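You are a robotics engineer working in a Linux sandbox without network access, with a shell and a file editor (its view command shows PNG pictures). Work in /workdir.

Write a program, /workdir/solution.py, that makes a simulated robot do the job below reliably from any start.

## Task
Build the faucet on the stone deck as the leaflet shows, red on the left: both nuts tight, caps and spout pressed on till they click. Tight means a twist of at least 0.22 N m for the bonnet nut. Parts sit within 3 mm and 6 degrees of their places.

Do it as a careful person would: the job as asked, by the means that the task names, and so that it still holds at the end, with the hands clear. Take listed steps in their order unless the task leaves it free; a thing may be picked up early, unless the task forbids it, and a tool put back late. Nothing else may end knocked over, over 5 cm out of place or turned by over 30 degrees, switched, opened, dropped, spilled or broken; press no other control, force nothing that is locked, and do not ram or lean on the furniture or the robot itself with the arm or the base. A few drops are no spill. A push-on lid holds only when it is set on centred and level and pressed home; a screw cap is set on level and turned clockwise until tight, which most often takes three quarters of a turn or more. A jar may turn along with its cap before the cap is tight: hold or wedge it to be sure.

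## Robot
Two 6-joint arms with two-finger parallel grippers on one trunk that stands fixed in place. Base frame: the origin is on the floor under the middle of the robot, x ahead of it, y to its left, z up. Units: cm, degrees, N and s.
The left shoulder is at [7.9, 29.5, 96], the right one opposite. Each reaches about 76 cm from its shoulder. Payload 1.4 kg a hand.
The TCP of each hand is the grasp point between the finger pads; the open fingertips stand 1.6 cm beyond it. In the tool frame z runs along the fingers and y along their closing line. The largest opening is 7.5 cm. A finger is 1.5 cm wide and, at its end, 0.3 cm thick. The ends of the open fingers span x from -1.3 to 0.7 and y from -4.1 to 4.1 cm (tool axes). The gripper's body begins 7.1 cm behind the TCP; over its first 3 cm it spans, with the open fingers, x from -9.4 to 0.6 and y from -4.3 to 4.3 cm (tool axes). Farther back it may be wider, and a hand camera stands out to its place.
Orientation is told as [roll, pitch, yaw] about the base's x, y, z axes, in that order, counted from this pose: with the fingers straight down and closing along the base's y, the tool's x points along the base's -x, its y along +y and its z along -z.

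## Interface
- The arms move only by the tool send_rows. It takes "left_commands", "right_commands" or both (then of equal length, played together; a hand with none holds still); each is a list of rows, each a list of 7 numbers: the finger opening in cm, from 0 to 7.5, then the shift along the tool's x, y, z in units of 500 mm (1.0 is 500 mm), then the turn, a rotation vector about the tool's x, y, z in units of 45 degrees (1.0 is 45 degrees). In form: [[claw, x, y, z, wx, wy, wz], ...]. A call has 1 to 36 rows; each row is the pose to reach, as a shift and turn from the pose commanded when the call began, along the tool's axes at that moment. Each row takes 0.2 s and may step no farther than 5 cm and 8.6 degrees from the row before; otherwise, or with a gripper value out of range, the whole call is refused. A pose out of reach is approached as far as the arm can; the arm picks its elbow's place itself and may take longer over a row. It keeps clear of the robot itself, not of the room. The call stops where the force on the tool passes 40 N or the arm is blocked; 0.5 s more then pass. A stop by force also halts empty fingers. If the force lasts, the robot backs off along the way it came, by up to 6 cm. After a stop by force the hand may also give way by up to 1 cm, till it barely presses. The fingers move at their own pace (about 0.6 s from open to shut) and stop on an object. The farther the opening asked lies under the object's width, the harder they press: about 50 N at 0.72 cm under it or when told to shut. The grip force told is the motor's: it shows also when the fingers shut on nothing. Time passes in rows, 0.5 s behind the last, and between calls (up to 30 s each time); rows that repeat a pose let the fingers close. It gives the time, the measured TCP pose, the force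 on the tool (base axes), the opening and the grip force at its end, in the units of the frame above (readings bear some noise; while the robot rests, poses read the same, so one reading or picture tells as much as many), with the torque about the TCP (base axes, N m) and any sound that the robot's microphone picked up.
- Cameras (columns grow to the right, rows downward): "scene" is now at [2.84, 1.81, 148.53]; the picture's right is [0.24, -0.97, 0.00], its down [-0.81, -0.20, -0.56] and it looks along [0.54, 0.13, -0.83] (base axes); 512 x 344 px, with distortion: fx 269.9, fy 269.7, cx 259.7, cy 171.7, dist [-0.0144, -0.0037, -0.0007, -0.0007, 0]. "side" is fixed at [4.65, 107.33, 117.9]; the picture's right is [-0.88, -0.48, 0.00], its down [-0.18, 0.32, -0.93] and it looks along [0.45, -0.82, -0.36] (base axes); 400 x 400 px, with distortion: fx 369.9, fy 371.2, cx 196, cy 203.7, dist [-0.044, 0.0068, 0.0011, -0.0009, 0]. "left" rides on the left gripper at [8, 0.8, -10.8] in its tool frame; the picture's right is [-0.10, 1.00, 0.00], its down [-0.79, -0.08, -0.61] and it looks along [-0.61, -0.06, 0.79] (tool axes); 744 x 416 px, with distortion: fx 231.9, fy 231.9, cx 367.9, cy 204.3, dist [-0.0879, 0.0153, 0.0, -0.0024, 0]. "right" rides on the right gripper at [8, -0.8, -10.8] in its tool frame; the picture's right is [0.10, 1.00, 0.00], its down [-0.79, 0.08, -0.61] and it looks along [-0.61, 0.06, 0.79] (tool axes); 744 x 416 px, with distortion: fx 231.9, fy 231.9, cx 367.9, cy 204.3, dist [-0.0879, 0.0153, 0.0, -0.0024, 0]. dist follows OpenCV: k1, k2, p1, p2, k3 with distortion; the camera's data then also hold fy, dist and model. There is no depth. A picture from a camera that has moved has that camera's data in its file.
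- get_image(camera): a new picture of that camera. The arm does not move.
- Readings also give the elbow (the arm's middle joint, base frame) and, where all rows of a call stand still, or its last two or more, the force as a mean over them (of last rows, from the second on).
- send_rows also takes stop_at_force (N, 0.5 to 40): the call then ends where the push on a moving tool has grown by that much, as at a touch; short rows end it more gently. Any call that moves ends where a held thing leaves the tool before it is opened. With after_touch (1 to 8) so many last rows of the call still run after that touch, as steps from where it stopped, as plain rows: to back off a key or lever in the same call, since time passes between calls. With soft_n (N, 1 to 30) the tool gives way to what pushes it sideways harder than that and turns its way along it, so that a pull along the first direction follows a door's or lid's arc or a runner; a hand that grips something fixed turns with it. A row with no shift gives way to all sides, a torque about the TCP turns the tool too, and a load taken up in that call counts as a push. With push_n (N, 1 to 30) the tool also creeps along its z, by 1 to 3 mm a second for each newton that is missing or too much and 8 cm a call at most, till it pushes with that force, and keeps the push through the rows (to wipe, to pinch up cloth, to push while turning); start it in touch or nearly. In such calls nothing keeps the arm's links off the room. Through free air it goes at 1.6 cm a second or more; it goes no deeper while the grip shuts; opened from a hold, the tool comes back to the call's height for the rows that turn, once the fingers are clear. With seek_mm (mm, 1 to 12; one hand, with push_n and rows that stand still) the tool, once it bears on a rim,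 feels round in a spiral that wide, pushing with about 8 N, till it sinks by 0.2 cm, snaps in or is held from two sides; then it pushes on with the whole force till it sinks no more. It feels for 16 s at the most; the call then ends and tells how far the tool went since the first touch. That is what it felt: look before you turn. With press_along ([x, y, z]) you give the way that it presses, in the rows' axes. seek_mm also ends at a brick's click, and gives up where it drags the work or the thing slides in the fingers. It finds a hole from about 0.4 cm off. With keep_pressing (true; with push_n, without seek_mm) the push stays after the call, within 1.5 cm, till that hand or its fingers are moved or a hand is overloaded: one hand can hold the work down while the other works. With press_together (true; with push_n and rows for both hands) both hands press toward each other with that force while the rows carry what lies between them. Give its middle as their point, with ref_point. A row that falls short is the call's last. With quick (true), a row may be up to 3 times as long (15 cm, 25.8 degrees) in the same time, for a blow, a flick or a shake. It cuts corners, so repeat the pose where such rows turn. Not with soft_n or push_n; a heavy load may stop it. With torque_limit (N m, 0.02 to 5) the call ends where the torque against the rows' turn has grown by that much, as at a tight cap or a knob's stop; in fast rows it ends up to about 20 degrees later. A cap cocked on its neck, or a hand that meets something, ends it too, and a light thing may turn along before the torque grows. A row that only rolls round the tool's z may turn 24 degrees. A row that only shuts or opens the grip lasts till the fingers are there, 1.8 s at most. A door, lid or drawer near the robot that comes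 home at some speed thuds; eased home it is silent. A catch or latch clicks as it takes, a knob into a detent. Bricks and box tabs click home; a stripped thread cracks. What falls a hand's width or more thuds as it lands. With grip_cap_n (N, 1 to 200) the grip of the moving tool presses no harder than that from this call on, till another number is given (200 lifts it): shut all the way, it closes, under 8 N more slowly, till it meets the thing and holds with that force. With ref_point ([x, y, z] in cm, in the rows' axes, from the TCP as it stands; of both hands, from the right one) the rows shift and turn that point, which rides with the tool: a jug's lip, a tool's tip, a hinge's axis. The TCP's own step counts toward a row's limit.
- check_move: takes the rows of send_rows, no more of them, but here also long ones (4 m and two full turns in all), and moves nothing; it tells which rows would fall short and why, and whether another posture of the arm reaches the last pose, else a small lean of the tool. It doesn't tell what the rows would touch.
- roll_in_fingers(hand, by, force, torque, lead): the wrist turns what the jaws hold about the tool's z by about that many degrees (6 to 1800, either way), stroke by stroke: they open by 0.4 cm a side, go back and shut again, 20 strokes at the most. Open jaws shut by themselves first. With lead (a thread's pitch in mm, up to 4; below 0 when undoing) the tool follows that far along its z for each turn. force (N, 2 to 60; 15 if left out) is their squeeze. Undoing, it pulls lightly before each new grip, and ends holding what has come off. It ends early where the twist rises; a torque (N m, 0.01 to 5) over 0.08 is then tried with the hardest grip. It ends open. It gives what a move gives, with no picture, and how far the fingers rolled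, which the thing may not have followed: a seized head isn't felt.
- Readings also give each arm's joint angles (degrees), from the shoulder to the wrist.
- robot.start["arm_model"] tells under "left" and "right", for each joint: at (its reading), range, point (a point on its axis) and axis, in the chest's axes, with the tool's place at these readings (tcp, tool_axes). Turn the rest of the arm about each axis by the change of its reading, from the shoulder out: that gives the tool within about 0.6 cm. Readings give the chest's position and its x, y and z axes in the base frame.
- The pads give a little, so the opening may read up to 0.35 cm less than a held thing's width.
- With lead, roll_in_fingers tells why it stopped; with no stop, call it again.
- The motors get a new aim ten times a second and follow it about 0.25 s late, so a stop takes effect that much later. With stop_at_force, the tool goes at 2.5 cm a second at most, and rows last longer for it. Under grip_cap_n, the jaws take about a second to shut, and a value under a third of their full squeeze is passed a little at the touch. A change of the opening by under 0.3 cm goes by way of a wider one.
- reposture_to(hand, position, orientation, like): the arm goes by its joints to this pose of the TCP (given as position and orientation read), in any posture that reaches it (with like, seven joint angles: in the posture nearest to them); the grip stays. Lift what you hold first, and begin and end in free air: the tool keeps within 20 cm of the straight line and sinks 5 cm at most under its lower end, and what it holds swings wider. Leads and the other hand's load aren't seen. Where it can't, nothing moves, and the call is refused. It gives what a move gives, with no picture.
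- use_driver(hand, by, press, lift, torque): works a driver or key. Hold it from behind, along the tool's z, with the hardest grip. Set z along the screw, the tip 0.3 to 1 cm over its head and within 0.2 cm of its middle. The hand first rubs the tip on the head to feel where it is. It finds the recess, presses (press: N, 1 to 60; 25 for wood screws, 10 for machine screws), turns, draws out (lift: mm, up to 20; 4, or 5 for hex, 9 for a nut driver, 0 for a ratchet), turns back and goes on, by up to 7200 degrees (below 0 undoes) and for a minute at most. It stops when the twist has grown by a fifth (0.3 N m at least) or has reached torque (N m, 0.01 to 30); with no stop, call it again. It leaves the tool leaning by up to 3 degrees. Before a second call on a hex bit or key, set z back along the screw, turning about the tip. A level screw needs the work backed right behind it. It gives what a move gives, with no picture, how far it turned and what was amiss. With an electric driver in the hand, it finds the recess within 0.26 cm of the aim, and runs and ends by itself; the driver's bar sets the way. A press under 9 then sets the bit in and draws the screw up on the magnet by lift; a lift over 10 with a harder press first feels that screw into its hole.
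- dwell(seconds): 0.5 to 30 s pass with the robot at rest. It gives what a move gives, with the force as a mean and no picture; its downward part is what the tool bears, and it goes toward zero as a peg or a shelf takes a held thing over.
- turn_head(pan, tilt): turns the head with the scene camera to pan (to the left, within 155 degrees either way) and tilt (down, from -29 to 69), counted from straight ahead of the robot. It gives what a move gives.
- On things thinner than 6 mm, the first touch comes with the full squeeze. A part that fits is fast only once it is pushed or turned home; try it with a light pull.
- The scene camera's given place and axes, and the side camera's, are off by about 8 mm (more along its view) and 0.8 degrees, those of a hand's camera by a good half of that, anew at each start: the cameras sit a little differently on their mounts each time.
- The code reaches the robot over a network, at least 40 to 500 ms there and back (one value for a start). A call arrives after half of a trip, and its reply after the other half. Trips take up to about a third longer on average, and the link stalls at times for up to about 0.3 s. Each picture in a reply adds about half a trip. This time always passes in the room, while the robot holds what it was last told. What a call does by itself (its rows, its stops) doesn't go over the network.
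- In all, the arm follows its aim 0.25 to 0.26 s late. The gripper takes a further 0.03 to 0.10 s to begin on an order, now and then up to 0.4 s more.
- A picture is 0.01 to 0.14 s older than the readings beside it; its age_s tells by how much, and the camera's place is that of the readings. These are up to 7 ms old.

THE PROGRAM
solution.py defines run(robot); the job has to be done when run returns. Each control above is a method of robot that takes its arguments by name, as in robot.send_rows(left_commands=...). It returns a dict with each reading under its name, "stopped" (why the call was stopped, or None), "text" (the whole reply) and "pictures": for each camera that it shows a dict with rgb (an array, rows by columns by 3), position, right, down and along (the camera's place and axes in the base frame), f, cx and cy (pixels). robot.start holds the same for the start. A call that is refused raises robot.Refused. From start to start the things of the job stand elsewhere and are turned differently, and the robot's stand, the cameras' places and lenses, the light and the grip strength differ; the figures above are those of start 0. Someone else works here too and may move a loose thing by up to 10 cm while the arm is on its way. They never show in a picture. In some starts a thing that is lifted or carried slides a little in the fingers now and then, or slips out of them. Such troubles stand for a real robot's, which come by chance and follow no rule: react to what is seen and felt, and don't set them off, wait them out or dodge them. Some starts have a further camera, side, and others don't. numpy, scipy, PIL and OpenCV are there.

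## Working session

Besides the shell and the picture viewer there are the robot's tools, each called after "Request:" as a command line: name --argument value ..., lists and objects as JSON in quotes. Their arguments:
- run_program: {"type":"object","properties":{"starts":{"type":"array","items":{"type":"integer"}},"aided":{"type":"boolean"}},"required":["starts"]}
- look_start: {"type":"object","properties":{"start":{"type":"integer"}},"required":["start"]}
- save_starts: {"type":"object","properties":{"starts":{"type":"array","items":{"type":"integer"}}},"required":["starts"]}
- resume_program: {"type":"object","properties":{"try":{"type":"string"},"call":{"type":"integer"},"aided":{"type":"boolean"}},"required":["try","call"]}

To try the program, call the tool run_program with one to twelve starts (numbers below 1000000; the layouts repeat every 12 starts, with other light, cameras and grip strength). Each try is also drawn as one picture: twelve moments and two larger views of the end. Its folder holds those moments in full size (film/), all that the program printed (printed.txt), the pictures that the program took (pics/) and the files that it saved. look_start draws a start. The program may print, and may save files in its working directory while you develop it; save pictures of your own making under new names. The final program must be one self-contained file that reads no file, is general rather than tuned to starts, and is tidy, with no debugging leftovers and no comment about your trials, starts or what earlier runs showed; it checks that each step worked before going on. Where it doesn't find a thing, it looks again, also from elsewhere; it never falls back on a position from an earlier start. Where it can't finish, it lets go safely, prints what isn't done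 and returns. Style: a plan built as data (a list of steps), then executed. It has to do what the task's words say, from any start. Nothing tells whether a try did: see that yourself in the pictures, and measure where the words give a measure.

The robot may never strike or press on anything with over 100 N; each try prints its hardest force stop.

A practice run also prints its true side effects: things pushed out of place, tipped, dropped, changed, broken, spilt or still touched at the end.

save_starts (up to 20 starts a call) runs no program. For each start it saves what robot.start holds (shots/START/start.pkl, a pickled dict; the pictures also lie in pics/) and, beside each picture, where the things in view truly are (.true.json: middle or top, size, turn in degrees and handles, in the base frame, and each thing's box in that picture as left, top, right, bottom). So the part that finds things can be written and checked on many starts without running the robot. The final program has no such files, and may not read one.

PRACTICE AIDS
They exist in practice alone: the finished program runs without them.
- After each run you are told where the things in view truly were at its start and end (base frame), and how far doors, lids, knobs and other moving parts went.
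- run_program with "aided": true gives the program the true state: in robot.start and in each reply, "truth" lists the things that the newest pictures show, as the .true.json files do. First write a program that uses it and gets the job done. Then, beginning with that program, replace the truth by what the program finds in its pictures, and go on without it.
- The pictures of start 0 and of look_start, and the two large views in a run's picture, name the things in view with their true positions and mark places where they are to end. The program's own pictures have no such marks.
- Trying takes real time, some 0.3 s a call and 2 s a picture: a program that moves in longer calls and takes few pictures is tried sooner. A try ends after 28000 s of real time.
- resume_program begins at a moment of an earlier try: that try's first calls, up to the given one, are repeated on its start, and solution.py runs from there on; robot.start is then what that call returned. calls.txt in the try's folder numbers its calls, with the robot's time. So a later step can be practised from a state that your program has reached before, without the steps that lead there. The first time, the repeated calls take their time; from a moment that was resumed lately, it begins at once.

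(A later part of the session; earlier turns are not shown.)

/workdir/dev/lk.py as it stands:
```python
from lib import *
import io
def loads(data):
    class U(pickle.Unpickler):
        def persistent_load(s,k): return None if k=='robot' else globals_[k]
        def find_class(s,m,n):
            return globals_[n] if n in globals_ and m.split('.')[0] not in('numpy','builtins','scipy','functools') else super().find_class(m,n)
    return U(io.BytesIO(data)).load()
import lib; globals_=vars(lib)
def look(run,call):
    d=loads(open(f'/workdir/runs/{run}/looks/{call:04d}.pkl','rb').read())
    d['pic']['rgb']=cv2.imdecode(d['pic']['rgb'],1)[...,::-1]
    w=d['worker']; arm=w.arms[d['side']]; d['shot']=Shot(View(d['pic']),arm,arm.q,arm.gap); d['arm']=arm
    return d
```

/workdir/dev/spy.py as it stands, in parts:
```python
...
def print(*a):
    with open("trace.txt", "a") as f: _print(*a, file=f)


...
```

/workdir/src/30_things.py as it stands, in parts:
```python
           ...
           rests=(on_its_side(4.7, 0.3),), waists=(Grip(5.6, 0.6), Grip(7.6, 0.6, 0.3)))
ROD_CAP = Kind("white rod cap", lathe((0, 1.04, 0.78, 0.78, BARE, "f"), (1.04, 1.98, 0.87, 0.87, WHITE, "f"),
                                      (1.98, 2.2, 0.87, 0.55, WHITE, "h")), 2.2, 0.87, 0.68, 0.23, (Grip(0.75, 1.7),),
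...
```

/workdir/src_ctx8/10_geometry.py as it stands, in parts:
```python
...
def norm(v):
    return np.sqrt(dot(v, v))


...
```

```bash
cd /workdir/dev && cat > k6.py <<'E'
from lk import *
def moves(run,names=('bonnet nut','blue index cap','gooseneck spout','spout gasket','red index cap','faucet deck')):
    last={}
    for f in sorted(glob.glob(f'/workdir/runs/{run}/looks/*.pkl')):
        d=loads(open(f,'rb').read())
        for t in d['truth'] or []:
            if t['name'] in names:
                c=np.array(t['centre']); key=(t['name'],c[1]>20)
                if key in last and norm(c-last[key][0])>0.25 and c[2]<82 and last[key][0][2]<82 and abs(c[2]-last[key][0][2])<0.6: print(run,last[key][1],'->',f[-8:-4],t['name'],(c-last[key][0]).round(1),[x.kind.name for x in d['things']][-1:],d['side'])
                last[key]=c,f[-8:-4]
for r in sys.argv[1:]: moves(r)
E
python3 k6.py 022_start3 022_start4 022_start11 | head -50; cd ../runs; f() { awk "/^STEP $2/{p=1} /^STEP $3/{p=0} p" 022_start$1/trace.txt | sed -E 's/white rod cap/wrc/; s/ +/ /g' | cut -c1-175; }; f 4 29 36 | head -100
```

```text
022_start3 0079 -> 0086 bonnet nut [ 0.3 -0.2  0. ] ['white rod cap'] left
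022_start3 0079 -> 0086 blue index cap [ 0.5 -0.8  0. ] ['white rod cap'] left
022_start3 0079 -> 0086 gooseneck spout [ 0.8 -0.3  0. ] ['white rod cap'] left
022_start4 0123 -> 0130 bonnet nut [-0.8  0.   0. ] ['spout'] right
022_start4 0123 -> 0130 blue index cap [-0.9  0.2  0. ] ['spout'] right
022_start4 0130 -> 0132 bonnet nut [-2.3  3.7  0. ] ['spout'] right
022_start4 0130 -> 0132 blue index cap [-1.9  2.1  0. ] ['spout'] right
022_start11 0037 -> 0047 spout gasket [ 0.5 -1.4  0. ] [] left
022_start11 0037 -> 0047 bonnet nut [-0.1 -1.2  0. ] [] left
022_start11 0037 -> 0047 red index cap [ 0.1 -0.4  0. ] [] left
022_start11 0117 -> 0127 spout gasket [0.3 0.3 0. ] ['low base'] left
022_start11 0117 -> 0127 bonnet nut [0.6 0.2 0.5] ['low base'] left
022_start11 0117 -> 0127 red index cap [0.4 0.  0. ] ['low base'] left
022_start11 0237 -> 0247 bonnet nut [-0.5  0.   0. ] [] right
022_start11 0237 -> 0247 blue index cap [-0.7  0.1  0. ] [] right
022_start11 0237 -> 0247 gooseneck spout [-0.8 -0.3  0. ] [] right
STEP 29 fit lift rod guide call 45 t 108.7 cpu 55
 approach lift rod at [ 46.71 -21.07 74.63] left lean 60 tip 4.5 off 4 spare 7.3
 look[49] t:F.20 lr:T.68/.68 err [ 0.09 -0.08 0.47] tilt 0/1
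 look[51] lr:T.82 err [ 0.12 -0.09 0.45] tilt 0/1
 crept in 6, miss [ 0.01 -0.05 0.15]
 shut gap 0.48 force 54.6
 look[60] lr:T.46/.48 err [ 0.04 -0.18 0.54] tilt 1/0 deckpos [-12.75 -38.89] foot -2.7
 insert left lean 60 tip 4.5 off 2 spare 17.4
 look[63] d:T.73/.74 lr:T.53/.53 err [ 0.14 0.04 -0.12] tilt 0/1 deckpos [ 3.3 -0.17] foot 6.6
 look[65] d:T.74/.75 lr:T.57/.55 err [ 0.17 -0.01 -0.14] tilt 0/1 deckpos [ 3.6 -0.09] foot 4.7
 crept in 3, miss [ 0.01 -0.01 0.02]
 look[69] d:T.73/.73 lr:T.56/.55 err [ 0.24 -0.04 -0.02] tilt 0/2 deckpos [3.71 0.01] foot 3.5
 crept in 2, miss [-0. -0.01 -0. ]
 press[72] 4 F [-1.6 -0.2 3.6] gap 0.48 foot [ 4.1 -0.03 -0.07]
 look[77] d:T.73/.74 lr:T.54 err [ 0.08 -0.02 0.07] tilt 0/1 deckpos [3.81 0. ] foot -0.0
STEP 30 press_home lift rod guide call 77 t 155.9 cpu 57
STEP 31 fit wrc guide call 77 t 155.9 cpu 57
 approach wrc at [ 35.92 -31.63 74.08] left lean 52 tip 0.75 off -3 spare 1.8
 look[81] t:F.18 wrc:T.34/.33 err [ 0.08 -0.32 0.39] tilt 0/0
 look[83] wrc:T.35/.36 err [ 0.1 -0.33 0.41] tilt 0/1
 crept in 7, miss [0. 0.01 0.18]
 shut gap 1.6 force 55.4
 look[93] wrc:T.46 err [ 0.23 -0.37 0.69] tilt 0/1 deckpos [-24.44 -47.89] foot -3.3
 insert left lean 52 tip 0.75 off 2 spare 12.5
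 look[95] d:T.46/.49 lr:T.48 wrc:T.52 err [ 0.39 0.03 -0.02] tilt 0/0 deckpos [ 3.78 -0.5 ] foot 13.4
 look[97] d:T.69/.70 lr:T.55 wrc:T.42 err [ 0.4 -0. -0.07] tilt 1/1 deckpos [ 3.3 -0.07] foot 11.0
 crept in 3, miss [-0.01 -0.02 0.03]
 look[101] d:T.71/.70 lr:T.56 wrc:T.44 err [ 0.37 -0.02 -0.09] tilt 1/1 deckpos [3.61 0.01] foot 9.9
 crept in 2, miss [0.04 0.06 0.02]
 press[104] 3 F [-0.9 0.8 5.5] gap 1.6 foot [ 4.49 -0.15 8.39]
 align[105] 3 rise 0.00 [-0.58 0.09][0. 1. 0.] -> [-0.6 0.2 0. 0.3 1.5 0.2] F [-3.4 1.5 3.1]
 align[106] 3 rise 0.00 [-0.56 0.17][1. 4. 0.] -> [-0.6 0.1 0.3 0.4 2.1 0.1] F [-5.1 1.1 6.1]
 align[107] 3 rise 0.00 [-0.57 0.09][ 3. -0. 0.] -> [-0.3 0.2 0.1 1.1 0.3 -0.7] F [ 5.9 -1.4 4.8]
 align[108] 3 rise 0.00 [-0.26 0.18][-4. 1. -1.] -> [-0.2 -0.3 0.2 -1.5 0.6 -0.1] F [ 6.9 -2.2 6.3]
 align[109] 3 rise 0.00 [-0.19 -0.32][ 0. -3. -0.] -> [-0. 0.1 0.1 0.9 -0.3 0.3] F [ 5.3 -0.6 6.1]
 align[110] 8 rise 0.00 [-0.04 0.08][1. 2. 0.] -> [-0.2 0.2 0.3 0.5 1.5 -0.2] F [-4.6 1.9 7.1]
 align[111] 8 rise 0.00 [-0.23 0.21][ 1. 4. -0.] -> [-0.1 -0. 0.4 0.3 1.2 -0.4] F [-6. 0.5 8.7]
 [112] heard: snap
 align[112] 8 rise 0.00 [-0.1 -0.05][ 2. -1. -0.] -> [-0.1 0.2 0.5 0.7 0.1 0.1] F [ 3.3 -0.9 10.9]
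 look[117] d:T.68/.68 lr:T.55 wrc:T.35 err [ 0.13 -0.02 0.08] tilt 0/1 deckpos [3.81 0. ] foot 8.4
STEP 32 press_home wrc guide call 117 t 217.9 cpu 59
STEP 33 fit spout shank call 117 t 217.9 cpu 59
 approach spout at [ 62.57 -19.94 74.32] right lean 78 tip 10.6 off -8 spare 20.3
 look[121] s:T.48/.52 err [ 0.13 -0.09 0.13] tilt 0/0 yawerr 1
 look[123] s:T.35/.35 err [ 0.21 -0.06 0.06] tilt 0/0 yawerr 1
 crept in 4, miss [-0.03 -0.05 -0.15]
 shut gap 2.16 force 55.3
 look[130] s:F.27/.30 err [ 0.31 -0.09 0.51] tilt 2/2 yawerr 0 deckpos [ -1.74 -38.96] foot -4.0 yaw -3
 slip_on right lean 78 tip 10.6 off -40 spare 2.9
 look[132] s:F.28/.29 err [-0.49 0.01 0.75] tilt 2/2 yawerr 0 deckpos [-5.45 -0.82] foot 8.4 yaw 1
 align[133] rise -0.77 [0.94 0.93][ 1. -1. -1.] -> [ 0.5 0.5 1.2 1.5 -1. -0.3] F [-6.5 -9.4 -2.8]
 align[134] rise -0.13 [0.54 0.55][ 2. -1. -0.] -> [-0.1 -0.1 -0. -0.1 -0. 0.2] F [0.3 0.8 0. ]
 look[136] d:T.81 lb:T.41 s:T.37/.33 err [-0.57 0.15 0.38] tilt 0/0 yawerr -1 deckpos [-4.5 0.04] foot 7.1 yaw 0
 look[138] d:T.75/.76 lb:T.44 s:F.23/.28 err [-0.57 0.15 0.47] tilt 0/0 yawerr -1 deckpos [-4.5 0.04] foot 7.1 yaw 0
 align[139] rise -0.40 [ 0. -0.19][-0. 0. 1.] -> [-0. 0.3 1.1 0.6 -0.2 0.9] F [ 7.8 11.8 -1.6]
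 look[140] d:T.74/.75 lb:T.46 s:F.28/.28 err [-0.43 0.07 0.37] tilt 1/1 yawerr -1 deckpos [-4.62 -0.26] foot 6.0 yaw 0
 align[141] rise -0.05 [0. 0.3][ 1. -0. 1.] -> [-0. -0. 0.1 -0.4 0.2 0.2] F [ 8.9 13.3 -2.2]
 look[142] d:T.73/.74 lb:T.45 s:F.27/.28 err [-0.45 0.04 0.49] tilt 0/0 yawerr -0 deckpos [-4.61 -0.06] foot 5.8 yaw 0
 align[143] rise -0.40 [-0.03 -0.03][-0. 0. 0.] -> [-0.2 -0.3 -0.3 -0.9 0.6 0.2] F [-6.4 -7.3 -5.1]
 look[144] d:T.75/.75 lb:T.45 s:T.29/.30 err [0.03 0. 0.28] tilt 1/1 yawerr -0 deckpos [-4.5 0.14] foot 6.2 yaw 0
 align[145] rise -0.05 [-0.58 -0.27][-1. 0. 0.] -> [ 0. -0. 0.4 -0.2 -0.4 -0.2] F [ 9.6 13.7 -1.1]
 look[146] d:T.74/.74 lb:T.44 s:F.28/.32 err [-0.12 0.21 0.39] tilt 0/1 yawerr -1 deckpos [-4.92 -0.24] foot 5.7 yaw 1
 align[147] rise -0.40 [ 0.03 -0.01][-0. -0. -0.] -> [ 0.1 -0.1 0.2 0.1 0. -0.5] F [-2. -2.1 -4.6]
 look[148] d:T.76 lb:T.45 s:T.33/.34 err [-0.06 0.15 0.27] tilt 1/0 yawerr -1 deckpos [-5.01 -0.04] foot 5.5 yaw 1
 align[149] rise -0.40 [-0. -0.11][ 0. 0. -0.] -> [-0. -0.1 0.1 0.2 0.2 -0.3] F [ 0.4 1.7 -2.4]
 look[150] d:T.76 lb:T.46 s:T.33/.35 err [0.01 0.09 0.19] tilt 1/0 yawerr -1 deckpos [-5.01 -0.04] foot 5.5 yaw 1
 align[151] rise -0.40 [-0.08 -0.06][ 0. 0. -0.] -> [-0.3 0. 0. -0. 0.6 0.2] F [-5.6 -7.9 -3.3]
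 look[152] d:T.77 lb:T.45 s:T.35/.35 err [ 0.23 -0.01 0.1 ] tilt 1/0 yawerr -1 deckpos [-5.11 -0.03] foot 5.4 yaw 1
 align[153] rise -0.40 [-0.24 0.02][-0. 1. -0.] -> [-0.2 -0.1 0.1 -0.3 0.4 -0. ] F [-5.1 -7.1 -2.1]
 look[154] d:T.76 lb:T.45 s:T.34/.34 err [0.15 0.06 0.05] tilt 1/0 yawerr -1 deckpos [-5.11 -0.03] foot 5.4 yaw 1
 align[155] rise -0.40 [-0.14 -0.07][-0. 0. -0.] -> [-0.2 -0.1 0.1 -0.2 0.5 0.1] F [-10.3 -12.6 -0.1]
 look[156] d:T.77 lb:T.45 s:T.33/.35 err [ 0.15 0.11 -0.01] tilt 1/0 yawerr -0 deckpos [-5.11 -0.03] foot 5.4 yaw 0
 align[157] rise -0.40 [-0.15 -0.07][-0. 0. 0.] -> [-0.1 -0.1 0. -0.4 0.3 0.7] F [-1.3 1. 3.8]
 look[158] d:T.75/.75 lb:T.46 s:T.35/.35 err [ 0.13 0.09 -0.01] tilt 1/1 yawerr -1 deckpos [-5.11 -0.03] foot 5.4 yaw 0
 align[159] rise -0.40 [-0.12 -0.07][-0. 0. 1.] -> [-0.3 -0.2 -0. -1.2 0.9 0.7] F [4. 6.6 4.7]
 look[160] d:T.75/.75 lb:T.46 s:T.35/.36 err [ 0.19 0.12 -0.03] tilt 0/1 yawerr -0 deckpos [-5.11 -0.03] foot 5.4 yaw 0
 align[161] rise -0.40 [-0.23 -0.19][-1. 1. 0.] -> [ 0.3 -0.1 1.1 0. -1.1 -0.7] F [ 2.5 2.4 -0.8]
 look[162] d:T.77 lb:T.45 s:T.33/.33 err [-0.04 0.19 0.17] tilt 1/1 yawerr -0 deckpos [-5.11 -0.13] foot 4.3 yaw 1
 look[166] s:T.37/.33 err [0.19 0.06 0.02] tilt 2/1 yawerr -1 deckpos [-5.31 -0.12] foot 1.8 yaw 1
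STEP 34 square spout shank call 166 t 288.9 cpu 67
STEP 35 press_home spout shank call 166 t 288.9 cpu 67
 approach spout at [54.87 18.63 82.54] left lean 36 tip 8.8 off 18 spare 9.4
 look[170] d:T.74/.74 t:T.44 wrc:T.30 s:T.55/.55 err [ 0.14 -0.01 -0.01] tilt 2/1 yawerr -0 deckpos [-5.31 -0.12] foot 1.8 yaw 1
 look[172] s:T.52/.51 err [ 0.2 -0.02 -0.15] tilt 2/1 yawerr -0 deckpos [-5.31 -0.12] foot 1.8 yaw 1
 crept in 4, miss [ 0.06 -0.02 0.15]
 shut gap 2.16 force 55.1
 press[178] 8 F [1.5 0. 9.3] gap 2.17 foot 
 align[179] 8 rise 0.00 [-0.33 -0.1 ][-0. 1. -0.] -> [-0.4 -0.1 0.2 -0. 1. -0.3] F [ 1.4 -0.2 8.1]
 align[180] 8 rise 0.00 [-0.36 -0.11][-0. 4. -0.] -> [ 0. -0.3 0.4 -0.8 0.4 -0.4] F [-11.6 2.4 13. ]
 align[181] 8 rise 0.00 [ 0.02 -0.32][ 2. -1. -1.] -> [ 0.1 0. 0.3 0.6 -0.8 -0.2] F [ 1.5 2. 12.2]
 align[182] 8 rise 0.00 [0.11 0.03][-4. -1. -0.] -> [-0. -0.2 0.3 -1.1 0.2 -0. ] F [ 2.4 -2. 10.5]
 align[183] 8 rise 0.00 [-0.06 -0.23][ 2. -3. -0.] -> [-0.2 0.1 0.3 0.6 -0.1 0.4] F [3.9 0. 9.2]
 align[184] 14 rise 0.00 [-0.19 0.12][0. 2. 0.] -> [-0.4 0. 0.6 -0. 1.6 0.2] F [-10.9 2.5 16.5]
 align[185] 14 rise 0.00 [-0.42 0.02][-0. 5. 0.] -> [ 0.1 -0.2 0.6 -0.4 0.2 -0.5] F [-11.2 2.8 15.8]
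 align[186] 14 rise 0.00 [ 0.12 -0.21][ 2. -2. -1.] -> [ 0.2 0.1 0.5 0.6 -0.9 -0.1] F [-3.9 4.9 15.5]
 align[187] 14 rise 0.00 [0.19 0.11][-4. -1. -0.] -> [-0.1 -0.2 0.6 -1.5 0.3 -0.3] F [-0.9 -0.9 15.7]
 align[188] 14 rise 0.00 [-0.13 -0.23][ 1. -2. -0.] -> [-0.4 0.2 0.5 1. 0.4 0.1] F [ 0.6 1.3 14.8]
 look[193] d:T.73/.72 s:T.53/.52 err [-0.1 0.03 0.25] tilt 2/3 yawerr 1 deckpos [-5.3 0.08] foot 1.8 yaw -1
press_home spout shank: the spout does not go home
 approach spout at [54.84 18.64 82.94] left lean 36 tip 8.8 off 18 spare 10.7
```

```bash
cd /workdir; wc -l src/*.py; ls dev
```

```text
   118 src/10_geometry.py
   157 src/20_shapes.py
   157 src/30_things.py
   210 src/40_vision.py
   145 src/50_kinematics.py
    77 src/60_belief.py
   142 src/70_arm.py
   297 src/80_scene.py
   334 src/85_planning.py
   269 src/90_worker.py
   273 src/92_fitter.py
    55 src/99_plan.py
  2234 total
a1.py
a2.py
a3.py
a4.py
a5.py
a6.py
a7.py
a8.py
a9.py
b1.py
b10.py
b11.py
b2.py
b3.py
b4.py
b5.py
b6.py
b7.py
b8.py
b9.py
base.py
build.sh
c1.py
c2.py
c3.py
c4.py
c5.py
c6.py
c7.py
c8.py
cache_0.pkl
cache_1.pkl
cache_10.pkl
cache_11.pkl
cache_2.pkl
cache_3.pkl
cache_4.pkl
cache_5.pkl
cache_6.pkl
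cache_7.pkl
cache_8.pkl
cache_9.pkl
cal.py
d1.py
d2.py
d3.py
data.py
deckfits.pkl
e1.py
e2.py
e3.py
e4.py
e5.py
e6.py
e7.py
e8.py
e9.py
f1.py
fit.py
g1.py
g2.py
g3.py
g4.py
g5.py
h1.py
h10.py
h2.py
h3.py
h4.py
h5.py
h6.py
h7.py
h8.py
h9.py
k1.py
k2.py
k3.py
k4.py
k5.py
k6.py
lib.py
lk.py
lockB
m1.py
p1.py
p2.py
p3.py
p4.py
p5.py
p6.py
p7.py
p8.py
spy.py
vis.py
x1.py
x2.py
x3.py
x4.py
x5.py
x6.py
x7.py
x8.py
xrig.py
y1.py
y2.py
```

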